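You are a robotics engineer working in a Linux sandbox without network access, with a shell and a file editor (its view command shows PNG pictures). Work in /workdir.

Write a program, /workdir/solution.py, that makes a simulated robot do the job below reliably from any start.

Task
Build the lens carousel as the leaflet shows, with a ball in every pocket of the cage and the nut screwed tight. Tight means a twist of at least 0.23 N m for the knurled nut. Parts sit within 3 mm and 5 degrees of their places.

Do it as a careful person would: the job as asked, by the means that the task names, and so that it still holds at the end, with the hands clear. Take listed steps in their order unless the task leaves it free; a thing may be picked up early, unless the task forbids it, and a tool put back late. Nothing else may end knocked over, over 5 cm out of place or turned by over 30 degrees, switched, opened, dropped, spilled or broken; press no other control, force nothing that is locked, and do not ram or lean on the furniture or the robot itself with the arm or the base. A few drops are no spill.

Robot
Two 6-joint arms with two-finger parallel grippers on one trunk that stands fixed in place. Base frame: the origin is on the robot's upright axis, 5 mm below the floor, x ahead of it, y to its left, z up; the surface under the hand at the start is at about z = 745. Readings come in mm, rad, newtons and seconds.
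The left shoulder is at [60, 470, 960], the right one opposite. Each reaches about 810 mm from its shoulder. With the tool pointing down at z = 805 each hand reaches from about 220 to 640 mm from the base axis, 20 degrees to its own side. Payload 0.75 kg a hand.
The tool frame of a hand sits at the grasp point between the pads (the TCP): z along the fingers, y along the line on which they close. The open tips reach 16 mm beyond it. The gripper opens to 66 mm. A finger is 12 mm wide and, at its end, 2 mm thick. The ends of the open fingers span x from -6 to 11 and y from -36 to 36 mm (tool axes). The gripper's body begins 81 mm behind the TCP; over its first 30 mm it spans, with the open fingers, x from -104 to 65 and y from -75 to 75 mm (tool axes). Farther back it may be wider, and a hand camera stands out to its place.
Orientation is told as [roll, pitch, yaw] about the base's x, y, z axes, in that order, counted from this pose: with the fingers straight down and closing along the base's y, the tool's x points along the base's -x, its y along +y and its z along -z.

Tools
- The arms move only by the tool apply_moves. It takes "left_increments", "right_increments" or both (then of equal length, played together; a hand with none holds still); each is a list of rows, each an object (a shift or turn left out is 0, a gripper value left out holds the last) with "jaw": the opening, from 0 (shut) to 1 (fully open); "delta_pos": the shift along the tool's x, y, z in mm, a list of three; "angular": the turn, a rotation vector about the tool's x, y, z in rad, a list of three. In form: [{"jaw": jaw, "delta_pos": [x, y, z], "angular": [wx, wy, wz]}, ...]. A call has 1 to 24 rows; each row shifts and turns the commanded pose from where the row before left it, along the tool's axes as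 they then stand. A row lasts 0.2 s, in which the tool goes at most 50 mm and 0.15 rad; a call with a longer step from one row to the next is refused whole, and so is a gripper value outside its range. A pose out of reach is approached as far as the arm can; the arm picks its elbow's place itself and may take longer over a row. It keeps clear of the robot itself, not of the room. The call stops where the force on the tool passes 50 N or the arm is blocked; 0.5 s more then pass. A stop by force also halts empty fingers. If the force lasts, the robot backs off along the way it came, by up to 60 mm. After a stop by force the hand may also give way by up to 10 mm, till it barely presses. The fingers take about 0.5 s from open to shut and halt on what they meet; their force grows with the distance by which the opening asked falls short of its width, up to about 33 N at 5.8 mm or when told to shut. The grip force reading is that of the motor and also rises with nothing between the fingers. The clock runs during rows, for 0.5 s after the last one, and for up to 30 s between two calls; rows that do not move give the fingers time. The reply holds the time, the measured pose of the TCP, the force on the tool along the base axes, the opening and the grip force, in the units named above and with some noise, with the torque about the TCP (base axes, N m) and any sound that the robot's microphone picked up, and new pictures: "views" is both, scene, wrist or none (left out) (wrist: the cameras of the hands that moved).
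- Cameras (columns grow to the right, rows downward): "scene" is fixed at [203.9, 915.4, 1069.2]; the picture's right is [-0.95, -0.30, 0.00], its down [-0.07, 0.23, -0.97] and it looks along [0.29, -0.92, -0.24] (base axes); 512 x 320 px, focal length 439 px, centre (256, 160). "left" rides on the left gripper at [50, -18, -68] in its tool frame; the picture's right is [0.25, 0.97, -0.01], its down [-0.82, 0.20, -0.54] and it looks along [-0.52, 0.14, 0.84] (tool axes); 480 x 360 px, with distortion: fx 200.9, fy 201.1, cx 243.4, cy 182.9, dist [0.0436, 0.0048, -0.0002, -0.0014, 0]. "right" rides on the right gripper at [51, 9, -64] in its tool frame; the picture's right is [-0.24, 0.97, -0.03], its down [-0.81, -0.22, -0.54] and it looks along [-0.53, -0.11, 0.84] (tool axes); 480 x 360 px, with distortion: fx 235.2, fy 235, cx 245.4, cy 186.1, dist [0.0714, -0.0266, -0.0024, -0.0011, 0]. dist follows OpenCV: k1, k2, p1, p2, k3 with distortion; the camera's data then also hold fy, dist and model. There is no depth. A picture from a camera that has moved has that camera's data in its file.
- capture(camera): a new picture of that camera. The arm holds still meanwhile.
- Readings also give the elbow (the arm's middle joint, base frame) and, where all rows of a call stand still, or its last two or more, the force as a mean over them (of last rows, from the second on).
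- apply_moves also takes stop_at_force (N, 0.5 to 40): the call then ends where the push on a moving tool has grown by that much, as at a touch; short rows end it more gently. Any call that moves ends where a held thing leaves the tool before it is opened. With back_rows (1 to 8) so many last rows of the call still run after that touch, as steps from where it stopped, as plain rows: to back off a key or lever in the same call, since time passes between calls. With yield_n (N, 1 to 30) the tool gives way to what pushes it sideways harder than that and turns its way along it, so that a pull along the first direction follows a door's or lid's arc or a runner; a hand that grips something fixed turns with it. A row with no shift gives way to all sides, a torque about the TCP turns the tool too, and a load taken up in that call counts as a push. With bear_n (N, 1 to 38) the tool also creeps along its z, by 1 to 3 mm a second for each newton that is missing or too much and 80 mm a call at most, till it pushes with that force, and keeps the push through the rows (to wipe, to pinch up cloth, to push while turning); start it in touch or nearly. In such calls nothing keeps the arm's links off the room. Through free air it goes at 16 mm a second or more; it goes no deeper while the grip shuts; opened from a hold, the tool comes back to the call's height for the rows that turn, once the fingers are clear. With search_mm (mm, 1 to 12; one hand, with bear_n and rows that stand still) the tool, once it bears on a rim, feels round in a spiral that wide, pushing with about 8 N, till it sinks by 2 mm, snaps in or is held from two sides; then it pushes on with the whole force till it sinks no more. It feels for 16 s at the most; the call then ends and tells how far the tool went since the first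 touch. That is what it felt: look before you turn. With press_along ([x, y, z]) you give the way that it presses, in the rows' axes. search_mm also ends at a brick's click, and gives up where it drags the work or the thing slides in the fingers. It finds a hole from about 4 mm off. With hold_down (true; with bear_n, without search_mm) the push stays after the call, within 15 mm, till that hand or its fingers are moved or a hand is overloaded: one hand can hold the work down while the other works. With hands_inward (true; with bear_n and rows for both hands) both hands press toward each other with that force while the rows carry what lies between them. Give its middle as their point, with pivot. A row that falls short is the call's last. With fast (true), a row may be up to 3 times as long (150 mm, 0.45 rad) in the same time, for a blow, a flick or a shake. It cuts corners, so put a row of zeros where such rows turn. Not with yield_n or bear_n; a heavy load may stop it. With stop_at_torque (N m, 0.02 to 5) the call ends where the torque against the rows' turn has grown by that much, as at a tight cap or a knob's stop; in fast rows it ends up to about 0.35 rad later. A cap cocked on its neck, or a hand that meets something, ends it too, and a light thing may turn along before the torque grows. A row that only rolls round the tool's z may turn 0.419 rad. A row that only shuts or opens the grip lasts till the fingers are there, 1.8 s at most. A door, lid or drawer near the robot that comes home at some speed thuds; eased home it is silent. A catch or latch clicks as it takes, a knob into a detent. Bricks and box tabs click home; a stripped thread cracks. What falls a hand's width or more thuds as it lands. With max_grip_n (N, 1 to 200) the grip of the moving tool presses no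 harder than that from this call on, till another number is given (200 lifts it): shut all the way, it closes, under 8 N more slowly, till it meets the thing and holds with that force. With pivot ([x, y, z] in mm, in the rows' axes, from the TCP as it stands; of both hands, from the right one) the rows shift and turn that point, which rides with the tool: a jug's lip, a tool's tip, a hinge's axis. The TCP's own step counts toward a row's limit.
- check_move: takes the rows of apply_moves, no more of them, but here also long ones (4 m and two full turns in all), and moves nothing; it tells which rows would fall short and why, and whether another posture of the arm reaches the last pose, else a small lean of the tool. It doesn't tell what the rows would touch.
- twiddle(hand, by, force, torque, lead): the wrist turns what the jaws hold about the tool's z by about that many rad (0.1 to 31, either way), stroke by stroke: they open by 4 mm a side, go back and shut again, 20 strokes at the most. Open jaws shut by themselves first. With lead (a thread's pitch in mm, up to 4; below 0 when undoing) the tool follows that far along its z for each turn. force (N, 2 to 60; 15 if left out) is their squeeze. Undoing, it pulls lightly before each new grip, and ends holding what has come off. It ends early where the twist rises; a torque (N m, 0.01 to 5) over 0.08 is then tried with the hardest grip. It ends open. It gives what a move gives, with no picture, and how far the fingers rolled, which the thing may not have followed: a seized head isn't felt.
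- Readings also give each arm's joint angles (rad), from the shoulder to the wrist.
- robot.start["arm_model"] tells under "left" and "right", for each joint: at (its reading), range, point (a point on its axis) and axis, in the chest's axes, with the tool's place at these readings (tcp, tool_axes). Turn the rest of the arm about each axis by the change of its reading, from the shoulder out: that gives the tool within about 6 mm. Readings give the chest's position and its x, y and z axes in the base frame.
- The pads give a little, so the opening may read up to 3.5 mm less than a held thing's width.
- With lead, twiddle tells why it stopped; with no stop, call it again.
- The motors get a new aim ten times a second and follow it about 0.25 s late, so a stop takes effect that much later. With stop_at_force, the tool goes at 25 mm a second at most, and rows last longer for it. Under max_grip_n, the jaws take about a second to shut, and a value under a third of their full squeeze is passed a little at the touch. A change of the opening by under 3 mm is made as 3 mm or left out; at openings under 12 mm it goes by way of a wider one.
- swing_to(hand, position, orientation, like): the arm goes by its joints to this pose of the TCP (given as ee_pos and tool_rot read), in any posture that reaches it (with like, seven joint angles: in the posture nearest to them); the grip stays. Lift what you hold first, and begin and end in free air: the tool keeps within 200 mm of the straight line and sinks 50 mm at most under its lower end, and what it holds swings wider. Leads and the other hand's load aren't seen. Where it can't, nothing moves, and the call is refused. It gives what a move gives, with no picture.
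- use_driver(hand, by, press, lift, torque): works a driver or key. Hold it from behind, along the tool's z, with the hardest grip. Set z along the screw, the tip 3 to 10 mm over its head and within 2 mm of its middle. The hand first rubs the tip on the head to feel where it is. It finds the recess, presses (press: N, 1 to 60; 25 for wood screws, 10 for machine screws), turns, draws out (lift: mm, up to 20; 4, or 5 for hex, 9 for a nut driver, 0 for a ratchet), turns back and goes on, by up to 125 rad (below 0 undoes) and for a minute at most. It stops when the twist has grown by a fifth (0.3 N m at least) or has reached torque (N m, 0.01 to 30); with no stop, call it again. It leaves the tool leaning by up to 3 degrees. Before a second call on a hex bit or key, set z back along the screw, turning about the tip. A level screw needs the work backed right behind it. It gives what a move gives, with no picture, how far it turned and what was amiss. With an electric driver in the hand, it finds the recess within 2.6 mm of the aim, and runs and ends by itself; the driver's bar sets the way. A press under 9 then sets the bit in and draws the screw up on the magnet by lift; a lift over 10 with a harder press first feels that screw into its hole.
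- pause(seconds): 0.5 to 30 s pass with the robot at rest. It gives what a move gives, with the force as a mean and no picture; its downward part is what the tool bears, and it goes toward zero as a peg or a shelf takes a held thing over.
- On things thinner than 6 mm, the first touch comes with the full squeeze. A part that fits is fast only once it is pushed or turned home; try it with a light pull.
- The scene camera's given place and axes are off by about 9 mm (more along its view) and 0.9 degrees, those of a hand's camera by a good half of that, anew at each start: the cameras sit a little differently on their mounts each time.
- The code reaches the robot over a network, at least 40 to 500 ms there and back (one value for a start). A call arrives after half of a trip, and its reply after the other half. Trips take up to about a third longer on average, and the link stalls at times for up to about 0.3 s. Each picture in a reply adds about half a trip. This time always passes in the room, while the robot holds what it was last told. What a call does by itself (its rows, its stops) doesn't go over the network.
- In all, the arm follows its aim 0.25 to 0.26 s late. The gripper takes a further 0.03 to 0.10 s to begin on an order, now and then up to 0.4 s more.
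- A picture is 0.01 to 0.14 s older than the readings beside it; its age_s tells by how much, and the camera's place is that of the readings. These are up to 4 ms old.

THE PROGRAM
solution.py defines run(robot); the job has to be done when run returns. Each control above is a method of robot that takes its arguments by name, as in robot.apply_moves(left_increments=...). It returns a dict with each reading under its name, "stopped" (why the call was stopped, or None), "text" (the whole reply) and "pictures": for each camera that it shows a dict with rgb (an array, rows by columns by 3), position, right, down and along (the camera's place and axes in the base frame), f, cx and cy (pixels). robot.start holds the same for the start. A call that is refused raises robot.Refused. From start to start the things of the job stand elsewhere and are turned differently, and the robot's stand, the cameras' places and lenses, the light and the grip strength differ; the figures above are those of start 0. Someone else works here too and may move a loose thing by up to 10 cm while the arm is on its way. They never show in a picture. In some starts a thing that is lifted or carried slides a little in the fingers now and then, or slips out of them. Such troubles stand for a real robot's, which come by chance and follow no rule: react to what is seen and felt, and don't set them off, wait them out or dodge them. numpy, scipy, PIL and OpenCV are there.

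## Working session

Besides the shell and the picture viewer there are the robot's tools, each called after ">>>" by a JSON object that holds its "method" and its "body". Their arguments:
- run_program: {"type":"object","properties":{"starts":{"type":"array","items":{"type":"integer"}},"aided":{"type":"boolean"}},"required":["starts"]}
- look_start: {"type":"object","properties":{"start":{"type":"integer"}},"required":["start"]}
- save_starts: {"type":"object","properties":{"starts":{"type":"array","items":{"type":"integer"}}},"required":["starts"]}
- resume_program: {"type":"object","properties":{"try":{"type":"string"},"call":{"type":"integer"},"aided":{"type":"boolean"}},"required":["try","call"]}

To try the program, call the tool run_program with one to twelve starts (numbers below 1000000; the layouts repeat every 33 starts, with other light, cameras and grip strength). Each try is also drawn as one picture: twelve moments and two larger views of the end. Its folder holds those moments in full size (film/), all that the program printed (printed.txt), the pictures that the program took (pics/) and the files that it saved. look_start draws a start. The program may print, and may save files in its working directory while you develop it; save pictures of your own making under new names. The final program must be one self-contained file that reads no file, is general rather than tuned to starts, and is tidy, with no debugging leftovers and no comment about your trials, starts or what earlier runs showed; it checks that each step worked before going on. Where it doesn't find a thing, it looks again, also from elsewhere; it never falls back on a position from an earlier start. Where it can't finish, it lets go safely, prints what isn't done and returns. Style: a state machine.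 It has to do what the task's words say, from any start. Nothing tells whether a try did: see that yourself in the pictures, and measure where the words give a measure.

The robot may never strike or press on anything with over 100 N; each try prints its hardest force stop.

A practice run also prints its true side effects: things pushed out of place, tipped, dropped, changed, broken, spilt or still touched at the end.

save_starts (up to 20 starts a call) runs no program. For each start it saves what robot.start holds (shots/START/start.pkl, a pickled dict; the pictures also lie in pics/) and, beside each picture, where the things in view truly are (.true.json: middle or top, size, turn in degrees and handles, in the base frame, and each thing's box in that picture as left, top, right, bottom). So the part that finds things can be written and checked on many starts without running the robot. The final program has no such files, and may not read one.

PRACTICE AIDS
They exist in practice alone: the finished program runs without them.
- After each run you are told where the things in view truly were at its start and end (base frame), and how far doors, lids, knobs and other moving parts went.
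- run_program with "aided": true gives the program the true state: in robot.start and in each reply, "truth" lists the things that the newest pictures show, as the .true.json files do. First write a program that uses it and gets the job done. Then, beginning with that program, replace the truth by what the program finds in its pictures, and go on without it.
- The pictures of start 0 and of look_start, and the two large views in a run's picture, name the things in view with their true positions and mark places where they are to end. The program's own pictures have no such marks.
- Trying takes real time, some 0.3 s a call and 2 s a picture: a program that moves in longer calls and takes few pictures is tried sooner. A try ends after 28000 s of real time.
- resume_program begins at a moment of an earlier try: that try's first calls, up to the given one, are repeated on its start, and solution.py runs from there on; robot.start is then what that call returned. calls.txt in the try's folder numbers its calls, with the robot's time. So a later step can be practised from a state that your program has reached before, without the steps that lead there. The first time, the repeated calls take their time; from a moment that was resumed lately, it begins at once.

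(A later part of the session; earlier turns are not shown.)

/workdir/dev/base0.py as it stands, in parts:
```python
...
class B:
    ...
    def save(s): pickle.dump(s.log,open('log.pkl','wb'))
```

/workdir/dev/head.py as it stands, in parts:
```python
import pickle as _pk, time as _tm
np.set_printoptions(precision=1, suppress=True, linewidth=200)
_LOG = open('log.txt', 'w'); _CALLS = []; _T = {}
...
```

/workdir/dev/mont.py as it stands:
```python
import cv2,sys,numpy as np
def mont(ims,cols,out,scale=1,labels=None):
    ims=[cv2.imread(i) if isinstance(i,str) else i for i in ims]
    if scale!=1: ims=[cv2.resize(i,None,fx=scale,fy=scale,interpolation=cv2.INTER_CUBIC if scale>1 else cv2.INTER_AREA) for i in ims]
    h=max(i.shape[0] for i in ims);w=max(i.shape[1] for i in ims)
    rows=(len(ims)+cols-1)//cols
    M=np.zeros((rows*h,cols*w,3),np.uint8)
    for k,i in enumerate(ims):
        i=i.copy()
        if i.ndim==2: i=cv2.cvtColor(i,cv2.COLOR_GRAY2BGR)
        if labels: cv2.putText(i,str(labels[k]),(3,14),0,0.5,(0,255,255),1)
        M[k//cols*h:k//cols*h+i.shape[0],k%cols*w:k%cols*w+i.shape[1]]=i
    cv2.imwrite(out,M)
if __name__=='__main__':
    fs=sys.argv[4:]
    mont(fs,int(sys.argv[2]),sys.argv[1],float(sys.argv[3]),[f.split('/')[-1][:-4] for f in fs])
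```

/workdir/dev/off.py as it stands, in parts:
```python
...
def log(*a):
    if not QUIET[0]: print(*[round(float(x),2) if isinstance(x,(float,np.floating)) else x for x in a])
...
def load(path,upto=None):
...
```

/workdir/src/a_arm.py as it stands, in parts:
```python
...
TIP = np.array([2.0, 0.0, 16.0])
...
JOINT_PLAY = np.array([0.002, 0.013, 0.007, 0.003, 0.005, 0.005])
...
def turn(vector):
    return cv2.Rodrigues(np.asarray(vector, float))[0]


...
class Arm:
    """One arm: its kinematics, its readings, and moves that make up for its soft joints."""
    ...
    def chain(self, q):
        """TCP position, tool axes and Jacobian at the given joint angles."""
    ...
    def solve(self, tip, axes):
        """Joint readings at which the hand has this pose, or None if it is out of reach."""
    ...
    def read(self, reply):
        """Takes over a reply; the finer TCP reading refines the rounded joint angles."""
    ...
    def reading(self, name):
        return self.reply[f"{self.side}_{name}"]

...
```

```bash
cd /workdir; wc -l src/[a-m]_*; grep -v "^   \|truly\|pockets" runs/019_start44/log.txt | grep -v " ball" | cut -c1-200 | awk 'NR<62 || NR>108'
```

```text
  268 src/a_arm.py
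  193 src/b_cam.py
  346 src/c_parts.py
  142 src/d_scene.py
  211 src/e_hand.py
  320 src/f_job.py
 1480 total
== survey right None 0.0 1
mount right [ 6.4  4.1  3.4 -0.6  0.1 -0.3] 0.07 0.86
mount left [-0.3  2.7 -0.4  0.4  0.6 -0.8] 0.06 0.89
calib [-1.  -0.6 -0.   3.2  5.3 -3.7  2.7  0.2 -0.3  1.3  0.  -0.1 -3.4  0.9 -0.3 -2.7 -0.2  0.3] [(310, 200), (389, 71), (822, 518)] 0.79
  base [476.2 182.3 739.5] 158.86 [(480, 181, 738, 0, -103)]
  found platter [([446, 486, 748], np.float64(0.66))]
  found cage [([536, -141, 749], np.float64(0.84))]
  found race [([566, -15, 757], np.float64(0.74))]
  found disc [([441, 16, 748], np.float64(0.74))]
  found nut [([342, -51, 740], np.float64(0.7)), ([586, 342, 736], np.float64(0.24))]
  found washer [([430, -151, 754], np.float64(0.68))]
  found bush [([377, -168, 748], np.float64(0.66))]
== fetch_base left race 67.6 40
  shift [-125.    5.    0.] [np.float64(719.0), np.float64(406.0)]
  stack [475.4 181.2 739.3] moved [-0.8 -1.1 -0.2] 0.78 [(480, 181, 738, 0, -103)]
  grip base -0.28 e [-0.7  0.1 -0.8]
== inspect left race 105.7 55
  stack [359.4 191.1 740. ] moved [ 3.7 -2.   0.7] 0.83 [(364, 191, 738, 0, -68)]
  not seated race [ 1.2  0.1 -3.1] 3.96 0.0 [(571, -16, 754, 0, -108)]
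== choose left race 111.9 60
  costs [np.float64(1.0384), np.float64(0.6012000000000001)]
== take left race 111.9 60
  close race [566.  -16.1 756.1] d [ 0.1 -0.8 -0.9] 0.63 0.76 lead 0.74 [(571, -16, 754, 0, -108)]
  plan 0.63 [ -96.5   56.  -100. ]
  grip race -1.03 e [ 1.6 -1.3  1.1]
  load race [-0.4  0.2  0.7] at [ 7.1 42.   1.9] tilt 0.76 score 0.7 [562.4 -10.7 772.7] [(569, -11, 769, 1, -108)]
== thread_on left race 130.5 74
  load race [ 0.  -0.1 -0.1] at [ 7.1 42.   1.9] tilt 1.43 score 0.76 [362.7 188.5 847. ] [(368, 189, 843, 1, -73)]
  stack [358.9 190.8 740. ] moved [-0.5 -0.3  0. ] 0.85 [(364, 191, 738, 0, -68)]
!! TROUBLE the race does not go on
== recover left race 168.1 105
== survey left race 172.0 108
  stack [359.7 191.8 739.7] moved [ 0.7  1.  -0.3] 0.7 [(364, 191, 738, 0, -68)]
  found platter [([446, 486, 748], np.float64(0.71))]
  found cage [([536, -141, 749], np.float64(0.83))]
  found race []
  found disc [([441, 16, 748], np.float64(0.76))]
  found nut [([342, -51, 739], np.float64(0.74)), ([164, -180, 759], np.float64(0.31))]
  found washer [([429, -151, 754], np.float64(0.64))]
  found bush [([376, -168, 748], np.float64(0.67)), ([315, 512, 750], np.float64(0.22))]
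== fetch_base left race 246.7 148
  shift [-10. -20.   0.] [np.float64(704.0), np.float64(416.0)]
  stack [359.6 191.2 740.1] moved [-0.1 -0.5  0.4] 0.74 [(364, 191, 738, 0, -68)]
  grip base -0.28 e [-0.6 -0.   0. ]
== inspect left race 273.2 162
  stack [358.8 190.5 740.2] moved [-0.2 -0.5  0. ] 0.75 [(363, 190, 738, 0, -68)]
  seated race [ 0.2 -0.5  1.1] 1.29 0.88 [(363, 189, 754, 0, -73)]
== choose left bush 280.5 168
  costs [np.float64(1.04), np.float64(0.7924)]
== take left bush 280.5 168
  close bush [ 375.7 -169.3  747.7] d [-0.4 -1.3 -0.4] 0.0 0.6 lead 0.67 [(381, -169, 746, 0, 59)]
  plan 0.91 [-111.2   64.   100. ]
  grip bush -1.35 e [ 1.6 -0.9  2.9]
  load bush [ 0.4 -0.  -0.9] at [21.2 -0.  16.9] tilt 1.51 score 0.74 [ 375.  -166.9  774.5] [(381, -167, 773, 1, 57)]
== thread_on left bush 302.4 184
  load bush [-0.1  0.3  0. ] at [21.1  0.2 17. ] tilt 1.83 score 0.67 [360.1 186.8 850.2] [(364, 187, 848, 2, 54)]
  stack [358.9 189.7 740.2] moved [ 0.1 -0.7  0. ] 0.71 [(363, 190, 738, 0, -68)]
  past bush 2 [-2.1 -0.2 -3.3] [(363, 191, 813, 2, 54)] [(363, 190, 738, 0, -68)]
  lowered True [-0.6  0.2  4.5]
== inspect left bush 328.5 203
  stack [358.6 190.1 740.7] moved [-0.3  0.4  0.5] 0.75 [(363, 190, 738, 0, -68)]
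  stack [358.9 190.3 740.8] moved [-0.3 -0.1  0.4] 0.77 [(363, 190, 738, 0, -68)]
  costs [inf, np.float64(-0.015734780500148815)]
  plan 0.05 [ 73.6   0.  100. ]
  stack [358.2 189.9 740.6] moved [-0.7 -0.5 -0.2] 0.74 [(363, 190, 738, 0, -68)]
  stack [358.8 190.3 741.1] moved [0.6 0.4 0.5] 0.77 [(363, 190, 738, 0, -68)]
  costs [inf, np.float64(-0.009334713208005937)]
  plan 0.1 [  7.9  16.  100. ]
  stack [358.5 190.4 740.8] moved [-0.3  0.1 -0.3] 0.86 [(363, 190, 738, 0, -68)]
  stack [358.8 190.2 741. ] moved [ 0.4 -0.2  0.2] 0.77 [(363, 190, 738, 0, -68)]
  costs [np.float64(inf), np.float64(-0.01573477061380857)]
  plan 0.15 [ 14.9  24.  100. ]
  stack [358.2 190.1 740.7] moved [-0.7 -0.1 -0.3] 0.83 [(363, 190, 738, 0, -68)]
  stack [358.7 190.4 740.9] moved [0.5 0.3 0.2] 0.77 [(363, 190, 738, 0, -68)]
== choose left disc 765.1 496
  costs [np.float64(1.04), np.float64(-0.022799999999999997)]
== take left disc 765.1 496
  close disc [440.1  15.2 748.8] d [-0.7 -1.   1.2] 0.84 0.76 lead 0.76 [(445, 15, 746, 0, 74)]
  plan 0.01 [-87.5   8.  100. ]
  grip disc -1.37 e [-2.4  1.6 -1.8]
  load disc [-0.  -0.3  0.4] at [-2.1 -0.3  2.5] tilt 0.41 score 0.7 [440.6  13.  776.3] [(446, 13, 774, 0, 73)]
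== thread_on left disc 788.7 513
  load disc [0. 0. 0.] at [-2.1 -0.3  2.5] tilt 0.83 score 0.65 [357.5 186.3 845.3] [(363, 186, 842, 1, 80)]
  stack [358.6 190.4 740.9] moved [-0.1 -0.  -0. ] 0.8 [(363, 190, 738, 0, -68)]
  past disc 0 [-4.6  0.3 -4.4] [(360, 194, 811, 1, 80)] [(363, 190, 738, 0, -68)]
  past disc 9 [-1.5 -0.2 -6.6] [(362, 191, 792, 1, 80)] [(363, 190, 738, 0, -68)]
  lowered True [-0.2 -0.   0.4]
== inspect left disc 814.8 534
  stack [359.  190.4 740.5] moved [ 0.4  0.  -0.3] 0.75 [(363, 190, 738, 0, -68)]
  seated disc [0.4 0.5 0.2] 0.84 0.69 [(364, 191, 773, 0, 80)]
== choose left platter 821.0 539
  costs [inf, np.float64(-0.03)]
== take left platter 821.0 539
  close platter [445.8 485.8 747.6] d [-0.6 -0.6 -0.1] 0.88 0.74 lead 0.71 [(450, 486, 746, 0, -29)]
  plan 0.0 [  4.2   0.  100. ]
  grip platter -2.45 e [ 0.1 -0.1 -0.8]
  load platter [-0.4  0.1  0.8] at [-0.3  0.1 12.6] tilt 0.18 score 0.7 [446.6 486.  776.5] [(450, 486, 775, 0, -30)]
== thread_on left platter 837.7 551
  load platter [0.3 0.  0.2] at [-0.1  0.2 12.8] tilt 0.86 score 0.79 [357.  191.4 830.8] [(362, 191, 829, 1, -76)]
  past platter 0 [-5.7  0.1 -7.7] [(360, 194, 807, 2, -76)] [(363, 190, 738, 0, -68)]
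  past platter 0 [-4.5  1.1 -5.6] [(361, 194, 792, 1, -76)] [(363, 190, 738, 0, -68)]
  lowered True [-0.4  0.8  2. ]
== inspect left platter 856.3 565
  stack [358.9 190.2 740.3] moved [-0.1 -0.2 -0.3] 0.65 [(363, 190, 738, 0, -68)]
  seated platter [-0.4 -0.2 -0.5] 0.25 0.8 [(362, 190, 775, 0, -76)]
== choose left washer 862.3 570
  costs [np.float64(1.04), np.float64(1.2532000000000003)]
== inspect right washer 410.2 571
  stack [358.4 191.2 739.3] moved [-0.5  1.1 -1. ] 0.62 [(363, 190, 738, 0, -68)]
  not seated washer [-2.8 -0.9  2.1] 0.0 0.03 []
== choose right washer 875.9 576
  costs [np.float64(1.01), np.float64(1.2832000000000003)]
== take right washer 875.9 576
  close washer [ 426.1 -150.6  753.1] d [-3.4 -0.1 -0.9] 0.0 0.35 lead 0.64 [(433, -151, 753, 0, -92)]
== choose right washer 885.5 581
!! TROUBLE no washer is to be seen
== recover right washer 885.5 581
== survey right washer 888.0 583
  stack [358.7 190.8 739.1] moved [ 0.3 -0.4 -0.2] 0.71 [(363, 190, 738, 0, -68)]
  found nut [([342, -51, 741], np.float64(0.69)), ([188, 527, 753], np.float64(0.24))]
  found washer [([428, -150, 755], np.float64(0.68))]
== fetch_base left washer 957.5 621
  shift [-20. -25.   0.] [np.float64(694.0), np.float64(412.0)]
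== inspect left washer 957.5 621
  stack [358.5 190.  739.6] moved [-0.1 -0.8  0.5] 0.75 [(363, 190, 738, 0, -68)]
  not seated washer [ 1.6 -3.6  2.7] 0.0 0.13 []
== choose left washer 966.7 626
  costs [np.float64(1.04), np.float64(1.2532000000000003)]
== inspect right washer 923.6 627
  stack [358.4 191.5 739.4] moved [-0.1  1.4 -0.2] 0.6 [(363, 190, 738, 0, -68)]
  not seated washer [0.7 1.7 2.2] 0.0 0.05 []
== choose right washer 980.2 632
  costs [np.float64(1.01), np.float64(1.2832000000000003)]
== take right washer 980.2 632
  close washer [ 427.5 -150.9  752.6] d [-0.8 -0.5 -2. ] 0.0 0.18 lead 0.68 [(433, -151, 753, 0, -92)]
== choose right washer 989.9 637
!! TROUBLE no washer is to be seen
== recover right washer 989.9 637
== withdraw right washer 992.6 639
real 812.88 cpu 40.02
```

```bash
cd /workdir && sed -i 's/^def log(\*a): print(\*\[.*$/def log(*a): print(*[round(float(x), 2) if isinstance(x, (float, np.floating)) else x for x in a], file=_LOG, flush=True)/; s/linewidth=200)/linewidth=200, legacy="1.25")/' dev/head.py; for s in 44 35 37; do echo S$s; awk '/== thread_on/{f=1} f{print} /TROUBLE/{if(f)exit}' runs/019_start$s/log.txt | head -17 | cut -c1-150; done; echo; awk '/== take/{f=1} f{print} /TROUBLE/{if(f)exit}' runs/019_start33/log.txt | grep -v "^   " | cut -c1-170
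```

```text
S44
== thread_on left race 130.5 74
   mv l [531.  -39.  826.1] e [ 0.9 -0.2 -4.8] trim [ 0.4 -6.8 15.2] F [2.8, -1.6, -3.5] 20.0
   mv l [349.7 149.9 838.2] e [ 3.6 -2.9 14.5] trim [-0.2 -6.6 18.5] F [2.6, -3.4, -2.6] 20.0
  load race [ 0.  -0.1 -0.1] at [ 7.1 42.   1.9] tilt 1.43 score 0.76 [362.7 188.5 847. ] [(368, 189, 843, 1, -73)]
  stack [358.9 190.8 740. ] moved [-0.5 -0.3  0. ] 0.85 [(364, 191, 738, 0, -68)]
   mv l [349.3 149.6 830.6] e [-0.6  1.4  9.2] trim [-2.7 -4.6 12.9] F [0.2, -0.1, -0.1] 20.0
   mv l [349.3 149.6 769.7] e [ 0.1 -0.2  3.4] trim [-2.3 -5.6  7.3] F [-1.5, 2.3, -0.3] 20.0
   mv l [349.3 149.6 769.7] e [-0.1 -0.7  2.4] trim [-2.4 -5.5  6.2] F [0.7, -1.5, -0.9] 20.0
   mv l [349.3 149.6 769.7] e [-0.6 -0.2  1.7] trim [-2.3 -5.3  5.3] F [0.8, -1.2, 0.2] 20.0
   mv l [349.3 149.6 769.7] e [-0.4 -1.4  0.7] trim [-2.1 -5.2  4.7] F [-1.6, 1.4, -0.1] 20.0
   mv l [349.3 149.6 769.7] e [-0.1 -0.4  0. ] trim [-2.  -4.7  4.5] F [-0.5, 0.1, -1.2] 20.0
   mv l [349.3 149.6 765.7] e [-0.5  1.7  0.5] trim [-2.  -4.6  4.5] F [-2.1, 1.1, 10.4] 20.0 press 7
   mv l [348.2 149.1 765.7] e [-1.3  0.7 -2.2] trim [-1.8 -4.9  4.5] F [-1.3, 1.6, 4.2] 20.0 press 7
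   mv l [349.9 148.  765.7] e [-2.4  1.6 -1.9] trim [-1.6 -5.1  4.5] F [-0.7, 1.3, -0.8] 20.0 press 7
   mv l [351.4 149.5 765.7] e [-3.1 -0.1 -1.6] trim [-1.1 -5.4  4.5] F [-2.6, 1.1, -1.8] 20.0 press 7
   mv l [350.7 151.6 765.7] e [-2.9 -2.1 -2. ] trim [-0.5 -5.4  4.5] F [2.8, -5.2, -0.7] 20.0 press 7
   mv l [348.7 152.3 765.7] e [-2.7 -1.7 -1.5] trim [ 0.1 -4.9  4.5] F [2.1, -6.1, -2.7] 20.0 press 7
S35
== thread_on right race 120.0 80
   mv r [ 499.4 -145.4  841.5] e [ 1.  -0.2 -3.3] trim [3.9 1.6 7.5] F [0.2, 0.8, -5.5] 23.5
   mv r [486.7  59.1 842. ] e [-1.6  0.3 -1.2] trim [3.2 1.7 9.8] F [-5.6, -6.3, -3.4] 23.5
  load race [ 0.  -0.  -0.1] at [ 4.5 47.9  1.4] tilt 0.92 score 0.68 [451.1  90.6 837.3] [(450, 92, 834, 1, -90)]
  stack [450.5  90.6 733.1] moved [-0.7 -0.8  0. ] 0.76 [(449, 91, 731, 0, -74)]
   mv r [486.   58.3 833.4] e [ 4.4 -1.   2.2] trim [ 4.3  1.5 10.7] F [2.3, 2.9, -2.2] 23.5
   mv r [486.   58.3 763.6] e [0.1 0.  0.2] trim [1.3 2.2 9.2] F [1.2, 1.1, -1.2] 23.5
   mv r [486.   58.3 759.6] e [-1.  -0.3  0.2] trim [1.2 2.2 9.1] F [-2.6, -3.5, 4.0] 23.5 press 7
   mv r [484.9  57.8 759.6] e [0.1 0.3 0.3] trim [1.4 2.3 9.1] F [-2.2, -3.3, 5.1] 23.5 press 7
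   mv r [486.6  56.8 759.6] e [-1.8  1.2  0.3] trim [1.4 2.2 9.1] F [-0.6, -0.9, 0.7] 23.5 press 7
   mv r [488.1  58.2 759.6] e [-2.9 -0.2  0.3] trim [1.8 2.  9.1] F [-9.1, -10.3, 5.0] 23.5 press 7
   mv r [487.5  60.3 759.6] e [-1.5 -1.   0.2] trim [2.4 2.  9.1] F [-10.7, -11.6, 7.3] 23.5 press 7
   mv r [485.5  61.  759.6] e [ 1.3 -1.1  0.4] trim [2.7 2.2 9.1] F [-9.2, -11.9, 10.7] 23.5 press 7
   mv r [483.5  60.  759.6] e [ 2.9 -0.8  0.5] trim [2.4 2.5 9.1] F [6.7, 6.5, 1.5] 23.5 press 7
   mv r [482.8  58.  759.6] e [2.9 0.6 0.6] trim [1.8 2.6 9.1] F [6.8, 9.1, 0.1] 23.5 press 7
   mv r [483.5  56.  759.6] e [0.5 0.7 0.6] trim [1.2 2.5 9.1] F [3.7, 4.5, 0.0] 23.5 press 7
   mv r [485.3  54.8 759.6] e [-1.3  1.8  0.4] trim [1.1 2.3 9.1] F [3.6, 5.7, -1.2] 23.5 press 7
S37
== thread_on right race 131.7 75
   mv r [ 415.5 -191.1  836.5] e [-0.1  0.4 -2.5] trim [ 2.7 -0.3  6.2] F [0.4, -0.6, -5.0] 21.6
   mv r [337.8  35.2 841.9] e [-0.  -1.   1.6] trim [ 2.8 -0.6  8. ] F [-3.3, -5.0, -2.9] 21.6
  load race [ 0.2  0.1 -0.1] at [  1.  -44.2   2. ] tilt 0.73 score 0.68 [376.6   8.8 842.3] [(373, 12, 840, 1, 103)]
  stack [374.6  10.3 741.6] moved [ 0.2  0.  -0. ] 0.84 [(370, 13, 741, 0, -89)]
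   mv r [338.2  35.3 833.6] e [ 2.5 -2.3 -6.6] trim [2.9 0.1 6.8] F [4.8, 8.7, -3.9] 21.6
   mv r [338.2  35.3 769.1] e [ 0.7 -0.4  2.6] trim [ 1.1  1.7 11.4] F [-0.8, -2.3, -1.7] 21.6
   mv r [338.2  35.3 769.1] e [1.3 0.4 3.1] trim [ 0.9  1.8 10.5] F [-4.2, -6.5, -1.9] 21.6
   mv r [338.2  35.3 769.1] e [ 0.3 -1.4 -3.3] trim [0.5 1.7 9.4] F [1.1, 1.5, -1.8] 21.6
   mv r [338.2  35.3 769.1] e [1.  0.5 2.8] trim [ 0.3  2.2 10.6] F [-3.4, -6.4, -0.6] 21.6
   mv r [338.2  35.3 769.1] e [-0.2  0.7  1.7] trim [0.  2.  9.6] F [0.0, 0.6, -1.4] 21.6
   mv r [338.2  35.3 769.1] e [-0.5  0.1  0.1] trim [0.1 1.7 9. ] F [0.3, 0.6, -1.7] 21.6
   mv r [338.2  35.3 765.1] e [-0.4 -1.  -0.7] trim [0.3 1.7 9. ] F [-3.5, -5.3, 7.0] 21.6 press 7
   mv r [337.1  34.8 765.1] e [ 0.8 -0.2 -0.7] trim [0.3 1.9 9. ] F [3.6, 7.6, 1.4] 21.6 press 7
   mv r [338.8  33.7 765.1] e [-1.1  0.6 -0.6] trim [0.2 1.9 9. ] F [3.3, 6.4, 1.2] 21.6 press 7
   mv r [340.3  35.2 765.1] e [-1.6 -0.2 -0.6] trim [0.4 1.8 9. ] F [-4.1, -7.4, 4.0] 21.6 press 7
   mv r [339.6  37.2 765.1] e [-0.8 -1.3 -0.8] trim [0.7 1.9 9. ] F [-5.4, -10.7, 5.3] 21.6 press 7

== take right race 110.7 66
  close race [ 472.1 -179.7  762.5] d [0.1 0.6 0.5] 0.5 0.77 lead 0.8 [(473, -181, 762, 0, 76)]
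  plan 0.12 [  61.3   24.  -100. ]
  grip race -1.34 e [-0.5  1.1  0. ]
  load race [-0.4 -0.3  0.3] at [ 1.9 43.9  2.3] tilt 1.43 score 0.58 [ 468.8 -181.1  786.4] [(469, -182, 785, 1, 76)]
== thread_on right race 125.9 79
  load race [ 1.3  0.2 -0.1] at [ 3.2 44.1  2.2] tilt 1.72 score 0.42 [423.1  53.9 844.5] [(426, 54, 841, 6, 73)]
  stack [424.7  55.9 747.1] moved [0.5 0.2 0. ] 0.84 [(426, 55, 745, 0, 78)]
  past race 10 [-3.7 -2.3 -3.2] [(426, 52, 762, 1, 73)] [(425, 52, 745, 0, 79)]
== inspect right race 151.0 103
  stack [422.1  58.4 746.7] moved [-2.6  2.5 -0.4] 0.81 [(424, 57, 745, 0, 79)]
  seated race [ 0.5 -1.2  1.5] 1.07 0.82 [(424, 57, 762, 0, 73)]
== choose right bush 157.9 109
  costs [np.float64(0.1756), np.float64(inf)]
== take right bush 157.9 109
  close bush [ 389.5 -263.   753.9] d [ 1.   0.9 -1.4] 0.0 0.76 lead 0.74 [(389, -264, 754, 0, 3)]
  plan 0.27 [ -4.  32. 100.]
  grip bush -1.21 e [-0.3 -0.6 -0.7]
  load bush [ 0.  -0.2  0. ] at [ 9.1 -0.2 21. ] tilt 1.63 score 0.73 [ 390.  -265.   784.3] [(389, -266, 785, 0, 3)]
== thread_on right bush 174.0 121
  load bush [ 0.1 -0.   0.1] at [ 9.2 -0.2 21.1] tilt 0.94 score 0.81 [423.7  58.8 844.1] [(424, 57, 843, 1, 61)]
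  stack [422.3  58.8 746.7] moved [ 0.2  0.4 -0. ] 0.78 [(424, 57, 745, 0, 79)]
  past bush 7 [-0.7  0.1 -3.3] [(422, 57, 825, 2, 61)] [(424, 57, 745, 0, 79)]
  lowered False [-0.1  1.1 48.4]
== inspect right bush 195.5 142
  stack [421.9  57.6 747.7] moved [-0.4 -1.2  1. ] 0.75 [(424, 57, 745, 0, 79)]
  seated bush [ 0.4  0.6 -0.5] 0.0 0.57 [(424, 57, 768, 0, 72)]
== choose right cage 200.9 147
  costs [np.float64(0.1748), np.float64(inf)]
== take right cage 200.9 147
  close cage [ 517.6 -335.5  754.3] d [0.  0.9 0.9] 0.06 0.84 lead 0.84 [(518, -337, 754, 0, 92)]
  plan 0.2 [ 28.5  32.  100. ]
  grip cage -1.47 e [1.6 0.3 0.7]
  load cage [-1.9  0.1  0.5] at [4.2 0.1 6.7] tilt 0.47 score 0.63 [ 518.1 -335.9  782.3] [(518, -337, 782, 0, 92)]
== thread_on right cage 216.4 160
  load cage [-0.   0.1  0. ] at [4.1 0.2 6.8] tilt 1.23 score 0.7 [424.   56.4 847.4] [(425, 56, 844, 2, 131)]
  stack [421.9  57.6 747.7] moved [0. 0. 0.] 0.0 [(424, 57, 745, 0, 79)]
!! TROUBLE the base has moved
```

```bash
cd /workdir && cat > tmp/k.py <<'E'
exec(open('/workdir/dev/off.py').read())
np.set_printoptions(precision=1)
for path in sys.argv[1:]:
    L=pickle.load(open(f'/workdir/runs/{path}/log.pkl','rb'));rb=types.SimpleNamespace(start=L[0][2])
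    for side in ('right','left'):
        a=Arm(rb,side);p,R=a.command;X=[];fl=np.zeros(6);qp=a.q
        for n,k,o in L[1:]:
            rows=k.get(side+'_increments')
            if not rows: continue
            mv=False
            for r in rows:
                if 'delta_pos' in r or 'angular' in r:
                    mv=True;p=p+R@np.array(r.get('delta_pos',[0,0,0]));R=R@turn(r.get('angular',[0,0,0]));qc=a.solve(p+R@TIP,R)
                    if qc is not None: fl=np.clip(fl+(qc-qp)/JOINT_PLAY,-1,1);qp=qc
            a.read(o)
            if o['stopped'] or any(k.startswith(side+' hand') for k in o): break
            if mv and qc is not None and a.reading('finger_force')<5: X.append(np.r_[(qc-a.q)*1000,fl,a.chain(a.q)[2][2]/1000,a.q,p-a.chain(a.q)[0]])
        X=np.array(X);print(path,side,len(X),end=' ')
        for j in range(6):
            A=np.c_[np.ones(len(X)),X[:,6+j],X[:,12+j]-X[:,12+j].mean() if j in(1,2,4) else np.zeros(len(X))];c=np.linalg.lstsq(A,X[:,j],rcond=None)[0]
            print(f'| J{j+1}',c,round((X[:,j]-A@c).std(),1),end=' ')
        print()
        if side=='left': np.save('tmp/X.npy',X)
E
OMP_NUM_THREADS=1 python tmp/k.py 019_start33 019_start37 019_start44; python -c "
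import numpy as np;np.set_printoptions(precision=1,suppress=True,linewidth=200);X=np.load('tmp/X.npy');print(np.c_[X[:,:6],X[:,7:9],X[:,13:15]*1000,X[:,-3:]][100:128])"
```

```text
019_start33 right 54 | J1 [-1.3  0.4  0. ] 4.2 | J2 [-8.5 14.4 79.9] 5.4 | J3 [   2.6    6.6 -232.2] 10.9 | J4 [-8.6  3.6  0. ] 7.7 | J5 [-1.6  2.8 86.8] 7.8 | J6 [4.9 3.9 0. ] 7.0 
019_start33 left 124 | J1 [2.4 0.8 0. ] 4.7 | J2 [-7.8 11.9 24.6] 8.2 | J3 [ -4.    8.4 -20.4] 10.6 | J4 [-9.9  4.8  0. ] 10.5 | J5 [  4.    3.2 196.9] 6.7 | J6 [8.6 3.3 0. ] 10.7 
019_start37 right 72 | J1 [-1.6  0.3  0. ] 4.4 | J2 [-12.7  14.2  89.4] 6.7 | J3 [ 13.2   3.  -75. ] 15.2 | J4 [-3.8  4.   0. ] 7.2 | J5 [ -7.7   4.4 -85.9] 9.5 | J6 [-0.1  3.5  0. ] 5.6 
019_start37 left 122 | J1 [0.5 1.6 0. ] 4.8 | J2 [-7.7 14.8 64.9] 7.2 | J3 [   5.7    7.7 -105.7] 12.9 | J4 [-8.1  4.5  0. ] 6.6 | J5 [-5.2  2.5  9.3] 8.3 | J6 [2.9 3.3 0. ] 6.6 
019_start44 right 53 | J1 [ 0.9 -0.3  0. ] 5.2 | J2 [-2.4 13.8 52.2] 5.4 | J3 [  -0.1    9.  -137.7] 9.1 | J4 [-5.2  2.8  0. ] 12.5 | J5 [-3.   4.3 48.4] 7.8 | J6 [0.8 3.1 0. ] 11.5 
019_start44 left 181 | J1 [4.6 1.9 0. ] 4.0 | J2 [-9.7 12.4 38. ] 5.1 | J3 [ 4.2  7.  22.1] 8.2 | J4 [6.3 6.  0. ] 9.1 | J5 [-2.8  5.  56. ] 6.2 | J6 [3.9 3.7 0. ] 6.7 
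[[   6.8    5.1    2.9    7.   -10.3    7.5    1.    -1.  -483.5 -260.4   -1.2   -4.3   -3.1]
 [   5.8  -23.5   19.4   -5.7  -13.9    1.4   -1.     1.  -478.6 -256.9   -1.2   -1.5    6.2]
 [  -1.6    4.7    5.6    1.4   -7.5    6.8    1.    -1.  -482.4 -255.2   -1.1    0.8   -3.7]
 [  -1.5    3.8   14.9    5.3  -10.8    1.9    1.     1.  -478.7 -249.5   -3.9    0.6   -5.5]
 [  -2.1    5.9   11.1    1.1  -14.9    4.2    1.     0.4 -480.1 -246.8   -2.     1.3   -5.5]
 [  -1.     3.9   17.5    1.2  -17.6   -2.1    1.     1.  -480.  -240.1   -3.8    1.1   -6. ]
 [  12.1  -22.3   -8.4   20.4    6.4   -0.6   -1.    -1.  -421.7 -234.1   -2.7   -9.4   11.5]
 [  -1.4  -18.    -9.6   14.7    4.3    4.2   -1.    -1.  -415.9 -265.2    1.1   -4.1   10.2]
 [  11.3    9.1   -8.4    8.2   -2.8    1.8    1.    -0.9 -416.3 -265.6   -1.5   -6.5   -1.5]
 [   4.7    1.4   18.9    8.1  -20.3    1.     1.     1.  -416.9 -229.    -4.5   -1.5   -4.9]
 [   2.6  -20.3   22.1    5.8  -15.3   -0.1   -1.     1.  -416.9 -232.8   -3.    -1.2    3.3]
 [   2.1    5.7   11.6    5.1   -3.5    4.1    1.     1.  -414.4 -225.    -5.1   -0.4   -4.9]
 [   2.9    5.5   -1.8    2.1   -6.2    4.8    1.    -1.  -414.9 -220.6    0.6   -1.7   -1.9]
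 [   3.8    3.8    6.2    0.3  -10.8    8.6    1.     0.1 -415.2 -214.    -1.5   -1.2   -2.9]
 [   3.7    4.    13.8   -0.5   -7.3    7.3    1.     1.  -415.7 -206.3   -5.3   -0.2   -4.4]
 [  10.1  -20.8   -0.4   16.3   -3.3   -0.    -1.    -1.  -396.8 -224.3   -0.8   -7.4    8.5]
 [   7.1  -20.4   -7.4   10.     5.6    1.3   -1.    -1.  -416.2 -264.1   -0.6   -5.5   10.5]
 [   7.5  -18.7   -8.8   12.1    6.     4.8   -1.    -1.  -416.4 -264.9   -1.7   -5.9   10.2]
 [   3.4    0.9   15.4   -5.5   -7.1   13.5    1.     1.  -360.7 -208.6   -5.    -1.4   -3.5]
 [  -2.3  -22.5   16.9  -12.9   -9.6    3.1   -1.     1.  -358.4 -209.6   -2.7    1.9    4.4]
 [  -3.1   -0.1   17.2  -15.2   -6.9   16.1    1.     1.  -358.  -202.1   -6.7    0.9   -3.5]
 [  -2.2    0.7   18.8  -18.6   -9.1   16.8    1.     1.  -358.3 -197.    -7.1    0.8   -3.9]
 [   0.3    0.7   18.3  -23.    -8.4   19.2    1.     1.  -357.9 -188.4   -7.     0.3   -3.7]
 [  -1.3    5.6   18.6  -11.9  -12.9    4.     1.     1.  -358.  -178.9   -7.    -0.6   -5.2]
 [  -3.9    2.7   18.6  -18.   -10.    17.5    1.     1.  -356.5 -175.8   -7.6    0.9   -4.2]
 [  13.8  -15.3   -8.4   15.3   -0.2   -0.4   -1.    -1.  -390.4 -223.    -2.    -9.3    8. ]
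 [   2.5  -19.   -11.2   13.6    4.9    0.4   -1.    -1.  -415.3 -263.3    0.4   -5.5   11. ]
 [   7.4  -19.1   -4.5   13.4   -1.     4.2   -1.    -1.  -416.  -264.7   -0.8   -6.2    9.3]]
```

```bash
cd /workdir && for s in 33 37 44; do echo S$s; grep "found ball\|close ball\|grip ball\|TROUB" runs/019_start$s/log.txt | sed 's/np.float64//g' | cut -c1-330 | awk '{if($1=="grip"){printf " | %s\n",$0}else{printf "%s%s",$0,($1=="close"?"":"\n")}}' | head -24; done; grep -h "load ball" runs/019_start*/log.txt | cut -c1-80 | awk 'NR%5==0'
```

```text
S33
  found ball [([321, 413, 760], (0.68)), ([323, 322, 760], (0.67)), ([342, 364, 756], (0.61)), ([395, 220, 755], (0.59)), ([330, 178, 755], (0.57)), ([232, 537, 762], (0.35)), ([505, 153, 744], (0.35)), ([242, 703, 742], (0.32)), ([535, -378, 746], (0.85)), ([239, 680, 758], (0.29)), ([226, 527, 749], (0.25)), ([228, 471, 753], 
!! TROUBLE the base has moved
  found ball [([321, 413, 760], (0.69)), ([323, 321, 760], (0.68)), ([395, 219, 755], (0.61)), ([343, 364, 756], (0.61)), ([331, 178, 754], (0.54)), ([505, 153, 743], (0.41)), ([232, 529, 762], (0.38)), ([689, 232, 762], (0.35)), ([240, 683, 758], (0.35)), ([241, 700, 745], (0.33)), ([238, 665, 770], (0.33)), ([239, 674, 763], (
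  close ball [322.9 412.8 758.1] d [ 1.8 -0.1 -1.9] 0.0 0.66 lead 0.69 [(323, 413, 759, 0, -89)] |   grip ball -1.41 e [-0.7  0.3 -0.1]
  close ball [325.  321.4 758.7] d [ 1.7 -0.  -1.5] 0.0 0.65 lead 0.68 [(325, 321, 759, 1, -89)] |   grip ball -1.41 e [ 0.5 -0.7  0.6]
  close ball [395.7 218.2 755.3] d [ 0.7 -1.1  0.3] 0.0 0.58 lead 0.61 [(396, 219, 754, 2, 49)] |   grip ball -1.41 e [-0.3  1.4 -0.9]
  close ball [344.7 363.7 754.2] d [ 2.   0.1 -2. ] 0.0 0.59 lead 0.61 [(344, 363, 754, 2, 147)] |   grip ball -1.41 e [ 0.3 -0.9 -0.1]
  close ball [332.  176.6 753.8] d [ 1.  -1.  -0.5] 0.0 0.54 lead 0.54 [(332, 177, 754, 2, 140)] |   grip ball -1.41 e [ 0.1 -0.6 -1.1]
  close ball [508.4 152.4 743.9] d [ 3.3 -0.4  0.9] 0.0 0.37 lead 0.41 [(507, 152, 745, 0, 156)] |   grip ball -1.41 e [ 0.8 -0.3 -0.5]
  close ball [224.5 521.3 761.8] d [-7.9 -7.7 -0.4] 0.0 0.16 lead 0.38 [(565, 304, 754, 1, 21)]  close ball [690.3 233.9 763. ] d [0.9 2.3 1. ] 0.0 0.23 lead 0.35 [(554, 218, 754, 1, -106)]  close ball [231.8 685.6 760.7] d [-7.8  2.7  2.8] 0.0 0.1 lead 0.35 [(565, 304, 754, 1, 21)]  close ball [243.9 691.5 739.5] d [ 2.5 -8.1 -5.4] 0.0 0.15 lead 0.33 [(565, 304, 754, 1, 21)]  close ball [230.1 671.1 767.5] d [-7.5  5.8 -2.4] 0.0 0.11 lead 0.33 [(565, 304, 754, 1, 21)]  close ball [238.5 679.8 765.4] d [-0.   5.8  2.7] 0.0 0.11 lead 0.33 [(565, 304, 754, 1, 21)]!! TROUBLE no ball is to be seen
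  found ball [([553, 218, 755], (0.34)), ([217, 532, 763], (0.33)), ([218, 541, 747], (0.32)), ([236, 674, 770], (0.29)), ([237, 682, 764], (0.29)), ([702, -33, 747], (0.28))]
  close ball [554.  217.8 754.2] d [ 1.5 -0.2 -0.5] 0.0 0.5 lead 0.34 [(554, 218, 754, 1, -106)] |   grip ball -1.41 e [ 0.4 -1.5 -0.4]
  close ball [220.  526.  757.8] d [ 3.4 -5.8 -5.1] 0.0 0.13 lead 0.33 [(565, 304, 754, 1, 21)]!! TROUBLE left hand out of reach, approached as far as the arm can
!! TROUBLE left hand out of reach, approached as far as the arm can
!! TROUBLE left hand out of reach, approached as far as the arm can
!! TROUBLE left hand out of reach, approached as far as the arm can
!! TROUBLE left hand out of reach, approached as far as the arm can
!! TROUBLE left hand out of reach, approached as far as the arm can
S37
  found ball [([380, 313, 755], (0.55)), ([347, 134, 749], (0.51)), ([437, 221, 750], (0.5)), ([366, 239, 750], (0.49)), ([370, 205, 750], (0.45)), ([433, 120, 756], (0.44)), ([404, 154, 750], (0.44)), ([595, 198, 752], (0.36)), ([741, 4, 754], (0.25))]
!! TROUBLE the race does not go on
  found ball [([380, 313, 755], (0.57)), ([366, 240, 750], (0.53)), ([437, 221, 750], (0.51)), ([369, 205, 751], (0.5)), ([347, 135, 750], (0.47)), ([434, 120, 755], (0.44)), ([403, 154, 751], (0.44)), ([452, -366, 747], (0.73)), ([571, 77, 751], (0.25)), ([596, 198, 745], (0.23))]
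  close ball [380.1 313.8 754.7] d [ 0.4  0.4 -0.1] 0.0 0.64 lead 0.57 [(374, 314, 762, 18, -175)] |   grip ball -1.77 e [-0.1 -0.6 -0.6]
  close ball [364.7 240.7 750.9] d [-1.2  1.   0.9] 0.0 0.57 lead 0.53 [(359, 241, 749, 2, 33)] |   grip ball -1.77 e [ 1.8 -2.1  3.5]
  close ball [435.6 222.1 750.9] d [-1.4  1.2  0.6] 0.0 0.59 lead 0.51 [(430, 222, 758, 6, -41)] |   grip ball -1.77 e [ 0.5 -0.9 -1.1]
  close ball [368.4 206.5 750.2] d [-0.9  1.2 -0.4] 0.0 0.58 lead 0.5 [(363, 206, 758, 7, 61)] |   grip ball -1.77 e [0.9 1.  0.3]
  close ball [346.2 136.2 750.6] d [-0.5  1.3  0.6] 0.0 0.5 lead 0.47 [(341, 136, 758, 8, -36)] |   grip ball -1.77 e [-0.2 -0.8 -0.5]
  close ball [435.4 124.5 754.9] d [ 1.7  4.6 -0.3] 0.0 0.5 lead 0.44 [(430, 125, 762, 44, -32)] |   grip ball -1.17 e [-1.4  1.7 -1.1]
  close ball [409.8 146.4 757.4] d [ 6.4 -7.8  6.8] 0.0 0.01 lead 0.44 [(412, 231, 758, 162, -120)]  close ball [ 444.2 -361.9  741.4] d [-7.6  4.3 -5.2] 0.0 0.04 lead 0.73 [(390, -27, 769, 32, 163)]  close ball [562.3  83.6 744.8] d [-8.2  6.2 -6.6] 0.0 0.12 lead 0.25 [(578, 168, 758, 77, 170)]  close ball [590.4 203.9 749.3] d [-5.8  5.9  4.7] 0.0 0.03 lead 0.23 [(578, 168, 758, 77, 170)]!! TROUBLE no ball is to be seen
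  found ball [([759, 252, 740], (0.58)), ([758, 252, 741], (0.58)), ([418, 231, 750], (0.51)), ([281, 738, 743], (0.24))]
  close ball [418.2 231.2 751.1] d [0.2 0.5 0.8] 0.0 0.6 lead 0.51 [(412, 231, 758, 162, -120)] |   grip ball -1.77 e [-1.4  0.9 -1.8]
  close ball [281.4 738.7 735.8] d [ 0.3  0.2 -6.7] 0.0 0.04 lead 0.24 [(578, 168, 758, 77, 170)]!! TROUBLE no ball is to be seen
S44
  found ball [([424, 361, 754], (0.6)), ([341, 335, 747], (0.58)), ([315, 511, 753], (0.57)), ([311, 554, 753], (0.53)), ([520, 362, 753], (0.52)), ([456, 369, 748], (0.5)), ([392, 586, 748], (0.39)), ([575, 408, 741], (0.32)), ([586, 340, 737], (0.31)), ([493, -145, 744], (0.66)), ([204, 604, 733], (0.2))]
!! TROUBLE the race does not go on
  found ball [([341, 335, 747], (0.6)), ([424, 361, 754], (0.6)), ([315, 512, 753], (0.57)), ([311, 555, 753], (0.56)), ([520, 362, 753], (0.51)), ([456, 369, 748], (0.5)), ([392, 586, 749], (0.39)), ([573, 408, 737], (0.31)), ([582, 343, 742], (0.26)), ([203, 600, 731], (0.25)), ([203, 585, 748], (0.24)), ([746, 466, 756], (0.2
  close ball [341.3 334.  746.8] d [ 0.4 -1.1 -0.5] 0.0 0.6 lead 0.6 [(345, 334, 746, 0, 14)] |   grip ball -1.35 e [ 0.   0.8 -0.1]
  close ball [424.2 360.  752.9] d [ 0.4 -0.6 -1. ] 0.0 0.63 lead 0.6 [(428, 360, 752, 0, 47)] |   grip ball -1.35 e [-0.5  1.1 -1. ]
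  close ball [315.3 511.5 751.3] d [ 0.1 -0.1 -1.5] 0.0 0.67 lead 0.57 [(319, 511, 750, 0, -85)] |   grip ball -1.35 e [-0.9 -0.3 -0.7]
  close ball [311.6 555.3 750.4] d [ 0.4  0.7 -2.2] 0.0 0.68 lead 0.56 [(315, 554, 750, 0, -85)] |   grip ball -1.35 e [-0.3 -0.3 -0.2]
  close ball [523.3 363.5 751.7] d [ 3.2  1.8 -1.4] 0.0 0.67 lead 0.51 [(527, 364, 758, 32, 73)] |   grip ball -1.35 e [-0.3  0.4 -0. ]
  close ball [456.9 368.1 746.5] d [ 0.7 -0.7 -1.2] 0.0 0.59 lead 0.5 [(460, 368, 746, 2, -72)] |   grip ball -1.35 e [ 0.   0.1 -0.8]
  close ball [392.4 586.  746.6] d [-0.1 -0.3 -2.1] 0.0 0.46 lead 0.39 [(396, 586, 746, 2, 125)] |   grip ball -1.35 e [-1.5 -1.4 -1.3]
  close ball [575.2 407.  738.5] d [ 2.7 -0.6  1.7] 0.0 0.51 lead 0.31 [(578, 408, 738, 0, -54)] |   grip ball -1.35 e [-1.2 -0.3 -0.2]
  close ball [584.1 335.7 736.8] d [ 1.8 -7.7 -5.6] 0.0 0.43 lead 0.26 [(587, 337, 738, 0, -100)] |   grip ball -1.35 e [ 1.6 -0.7  0.3]
!! TROUBLE no washer is to be seen
!! TROUBLE no washer is to be seen
  load ball [0.  0.1 0.3] at [-0.1  0.1  1.9] tilt 0.47 score 0.38 [394.5 218.9 
  load ball [-0.3 -0.2 -0.4] at [-0.2  0.   0.9] tilt 0.7 score 0.32 [383.6  37.
  load ball [-0.4  0.   0.1] at [-0.6  0.   1.9] tilt 0.08 score 0.49 [381.7 314
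  load ball [-0.2  0.1 -0.1] at [-0.3  0.5  1.4] tilt 0.34 score 0.34 [365.  -33
  load ball [ 0.1  0.2 -0. ] at [-1.5  0.2  1.3] tilt 0.08 score 0.51 [435.  125
  load ball [-0.8  0.9  0.3] at [-0.6  0.5  2.6] tilt 0.26 score 0.36 [390.5 162
  load ball [-0.1  0.1  0.5] at [-0.6  0.1  2.7] tilt 0.57 score 0.47 [312.8 557
  load ball [-0.1  0.1 -0. ] at [ 0.3 -0.1  1.3] tilt 0.82 score 0.54 [370.9 233
  load ball [-0.9 -0.4 -0.1] at [ 3.1 -0.4  3. ] tilt 0.93 score 0.49 [581.3 336
```

```bash
cd /workdir && cat > dev/seq.py <<'E'
# seq.py run a b names...: truth of things at each picture between calls a and b; montage of these pictures in tmp/m.png
import sys,pickle,numpy as np
sys.path.insert(0,'/workdir/dev');from mont import mont
L=pickle.load(open(f'/workdir/runs/{sys.argv[1]}/log.pkl','rb'));ims=[];lab=[]
for i in range(int(sys.argv[2]),min(len(L),int(sys.argv[3]))):
    o=L[i][2]
    for h,p in (o.get('pictures') or {}).items():
        ims.append(p['rgb'][:,:,::-1]);lab.append(i)
        if sys.argv[4:]: print(i,h[0],[(*map(int,t['centre']),t['tilt'],int(t['yaw'])) for t in o.get('truth') or [] if any(t['name'].endswith(n) for n in sys.argv[4:])])
n=len(ims);mont(ims,3 if n<=6 else 4,'/workdir/tmp/m.png',1 if n<=3 else .8 if n<=6 else .62,lab)
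E
awk '/close ball \[346.2/{f=1} f{print} /close ball \[409.8/{exit}' runs/019_start37/log.txt | grep -A16 "== take" | head -19 | cut -c1-140
```

```text
== take left ball 574.2 383
   mv l [396.1  79.7 801.9] e [-3.4 -4.1  1.7] trim [-4.8 -3.8  5.5] F [3.8, -4.8, -0.6] 65.5
   mv l [433.7 119.9 801.9] e [-1.4 -0.8  1.2] trim [-2.5 -0.9  4.3] F [4.4, -4.2, -1.4] 65.5
  close ball [435.4 124.5 754.9] d [ 1.7  4.6 -0.3] 0.0 0.5 lead 0.44 [(430, 125, 762, 44, -32)]
  plan 0.1 [-14.3   0.  100. ]
   mv l [435.4 124.5 788. ] e [-2.5 -1.2  1.7] trim [-1.5 -0.4  3.4] F [1.7, -0.7, 1.7] 24.4
   mv l [435.4 124.5 773.7] e [-0.6 -0.6  0.5] trim [0.3 0.5 2.3] F [-2.5, 2.8, 1.8] 24.4
   mv l [435.4 124.5 757.4] e [-0.2 -0.3  3.6] trim [0.5 0.7 2.1] F [0.4, -1.1, 0.7] 24.4
   mv l [435.4 124.5 757.4] e [-1.   1.4 -0.7] trim [0.5 0.8 2.1] F [-1.5, 1.9, 0.8] 24.4 press 3
  grip ball -1.17 e [-1.4  1.7 -1.1]
   mv l [435.4 124.5 787.4] e [-0.9  2.  -0.7] trim [0.5 0.8 2.1] F [2.0, -1.1, -1.5] 14.0
  load ball [ 0.1  0.2 -0. ] at [-1.5  0.2  1.3] tilt 0.08 score 0.51 [435.  125.5 785.4] [(412, 231, 758, 162, -120)]
== drop_in left ball 591.5 396
   mv l [394.9  49.7 796.5] e [-0.4 -0.7  2.2] trim [ 1.2 -0.6  2.6] F [-4.4, 5.1, 0.9] 14.0
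  load ball [-0.3  0.3  0. ] at [-1.8  0.4  1.3] tilt 0.11 score 0.49 [394.7  47.1 797.4] [(412, 231, 758, 162, -120)]
  stack [372.3   9.8 742.8] moved [ 0.1 -0.3 -0.2] 0.72 [(368, 10, 741, 0, -88)]
  pockets [0 0 0 0 0 0 0 0 0] [(368, 11, 763, 0, -140)]
--
== take left ball 610.3 409
```

```bash
cd /workdir && python dev/seq.py 019_start37 358 400 "l ball" "r board" | python -c "
import sys
for l in sys.stdin:
    a,b,c=l.split(' ',2);print(a,[t for t in eval(c) if t[1]>70])"; awk '/close ball \[346.2/{f=1} f{print} /close ball \[435/{exit}' runs/019_start37/log.txt | grep "mv\|==" | cut -c1-120
```

```text
358 [(397, 156, 758, 7, 91), (561, 79, 758, 8, -177), (590, 200, 758, 5, 92), (341, 136, 758, 8, -36), (430, 125, 762, 44, -32)]
360 [(397, 156, 758, 7, 91), (561, 79, 758, 8, -177), (590, 200, 758, 5, 92), (341, 136, 758, 8, -36), (430, 125, 762, 44, -32)]
368 [(397, 156, 758, 7, 91), (561, 79, 758, 8, -177), (590, 200, 758, 5, 92), (342, 137, 788, 9, -36), (430, 125, 762, 44, -32)]
372 [(397, 156, 758, 7, 91), (561, 79, 758, 8, -177), (590, 200, 758, 5, 92), (430, 125, 762, 44, -32)]
380 [(397, 156, 758, 7, 91), (561, 79, 758, 8, -177), (590, 200, 758, 5, 92), (430, 125, 762, 44, -32)]
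382 [(397, 156, 758, 7, 91), (561, 79, 758, 8, -177), (590, 200, 758, 5, 92), (430, 125, 762, 44, -32)]
385 [(397, 156, 758, 7, 91), (561, 79, 758, 8, -177), (590, 200, 758, 5, 92), (430, 125, 762, 44, -32)]
387 [(397, 156, 758, 7, 91), (561, 79, 758, 8, -177), (590, 200, 758, 5, 92), (430, 125, 762, 44, -32)]
395 [(412, 231, 758, 162, -120), (577, 167, 758, 84, 168), (677, 264, 749, 13, -96), (429, 126, 793, 44, -32)]
397 [(412, 231, 758, 162, -120), (578, 168, 758, 77, 170), (755, 255, 749, 137, -95)]
```

View /workdir/tmp/m.png

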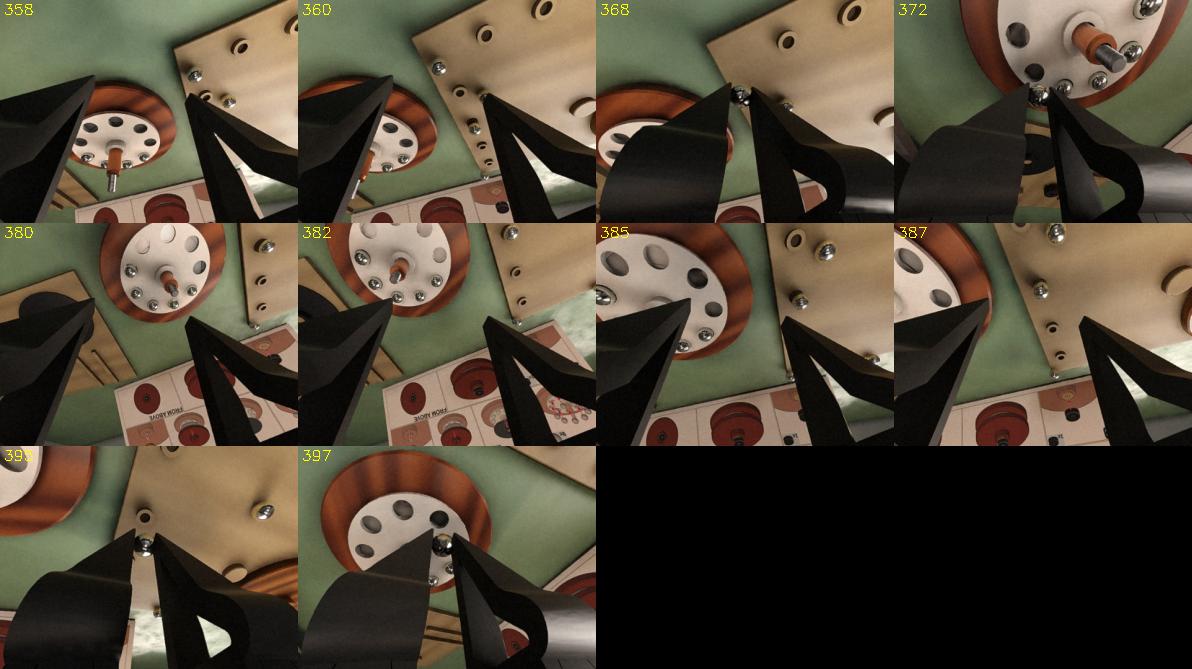

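```bash
cd /workdir && grep -B6 -A6 -m1 "TROUBLE left hand out" runs/019_start33/log.txt | cut -c1-420; python - <<'E'
import pickle
L=pickle.load(open('/workdir/runs/019_start33/log.pkl','rb'))
for n,k,o in L[-14:-9]: print(o['left_joint angles'],o['left_ee_pos'],o['left_elbow'])
E
python dev/seq.py 019_start44 566 582
```

```text
  close ball [220.  526.  757.8] d [ 3.4 -5.8 -5.1] 0.0 0.13 lead 0.33 [(565, 304, 754, 1, 21)]
== choose left ball 657.4 487
  costs [np.float64(inf), np.float64(0.035018104844747086)]
== take left ball 657.4 487
   extra {'left hand out of reach, approached as far as the arm can': "row 3 (row 3: the arm would meet the robot's body; short by 3.0 mm and 0.105 rad)"}
   stop left left hand out of reach, approached as far as the arm can
!! TROUBLE left hand out of reach, approached as far as the arm can
== recover left ball 659.8 489
   extra {'left hand out of reach, approached as far as the arm can': "row 1 (row 1: the arm would meet the robot's body; short by 8.0 mm and 0.105 rad)"}
   stop left left hand out of reach, approached as far as the arm can
!! TROUBLE left hand out of reach, approached as far as the arm can
== recover left ball 661.5 491
   extra {'left hand out of reach, approached as far as the arm can': "row 1 (row 1: the arm would meet the robot's body; short by 10.0 mm and 0.105 rad)"}
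[-0.414, -0.246, 0.0, 2.752, 0.072, 0.634, -0.208] [213.1, 528.0, 824.6] [46.0, 464.0, 1265.0]
[-0.414, -0.246, 0.0, 2.752, 0.072, 0.634, -0.208] [213.1, 528.0, 824.6] [46.0, 464.0, 1265.0]
[-0.414, -0.246, 0.0, 2.752, 0.072, 0.634, -0.208] [213.1, 528.0, 824.6] [46.0, 464.0, 1265.0]
[-0.414, -0.246, 0.0, 2.752, 0.072, 0.634, -0.208] [213.1, 528.0, 824.6] [46.0, 464.0, 1265.0]
[-0.414, -0.246, 0.0, 2.752, 0.072, 0.634, -0.208] [213.1, 528.0, 824.6] [46.0, 464.0, 1265.0]
```

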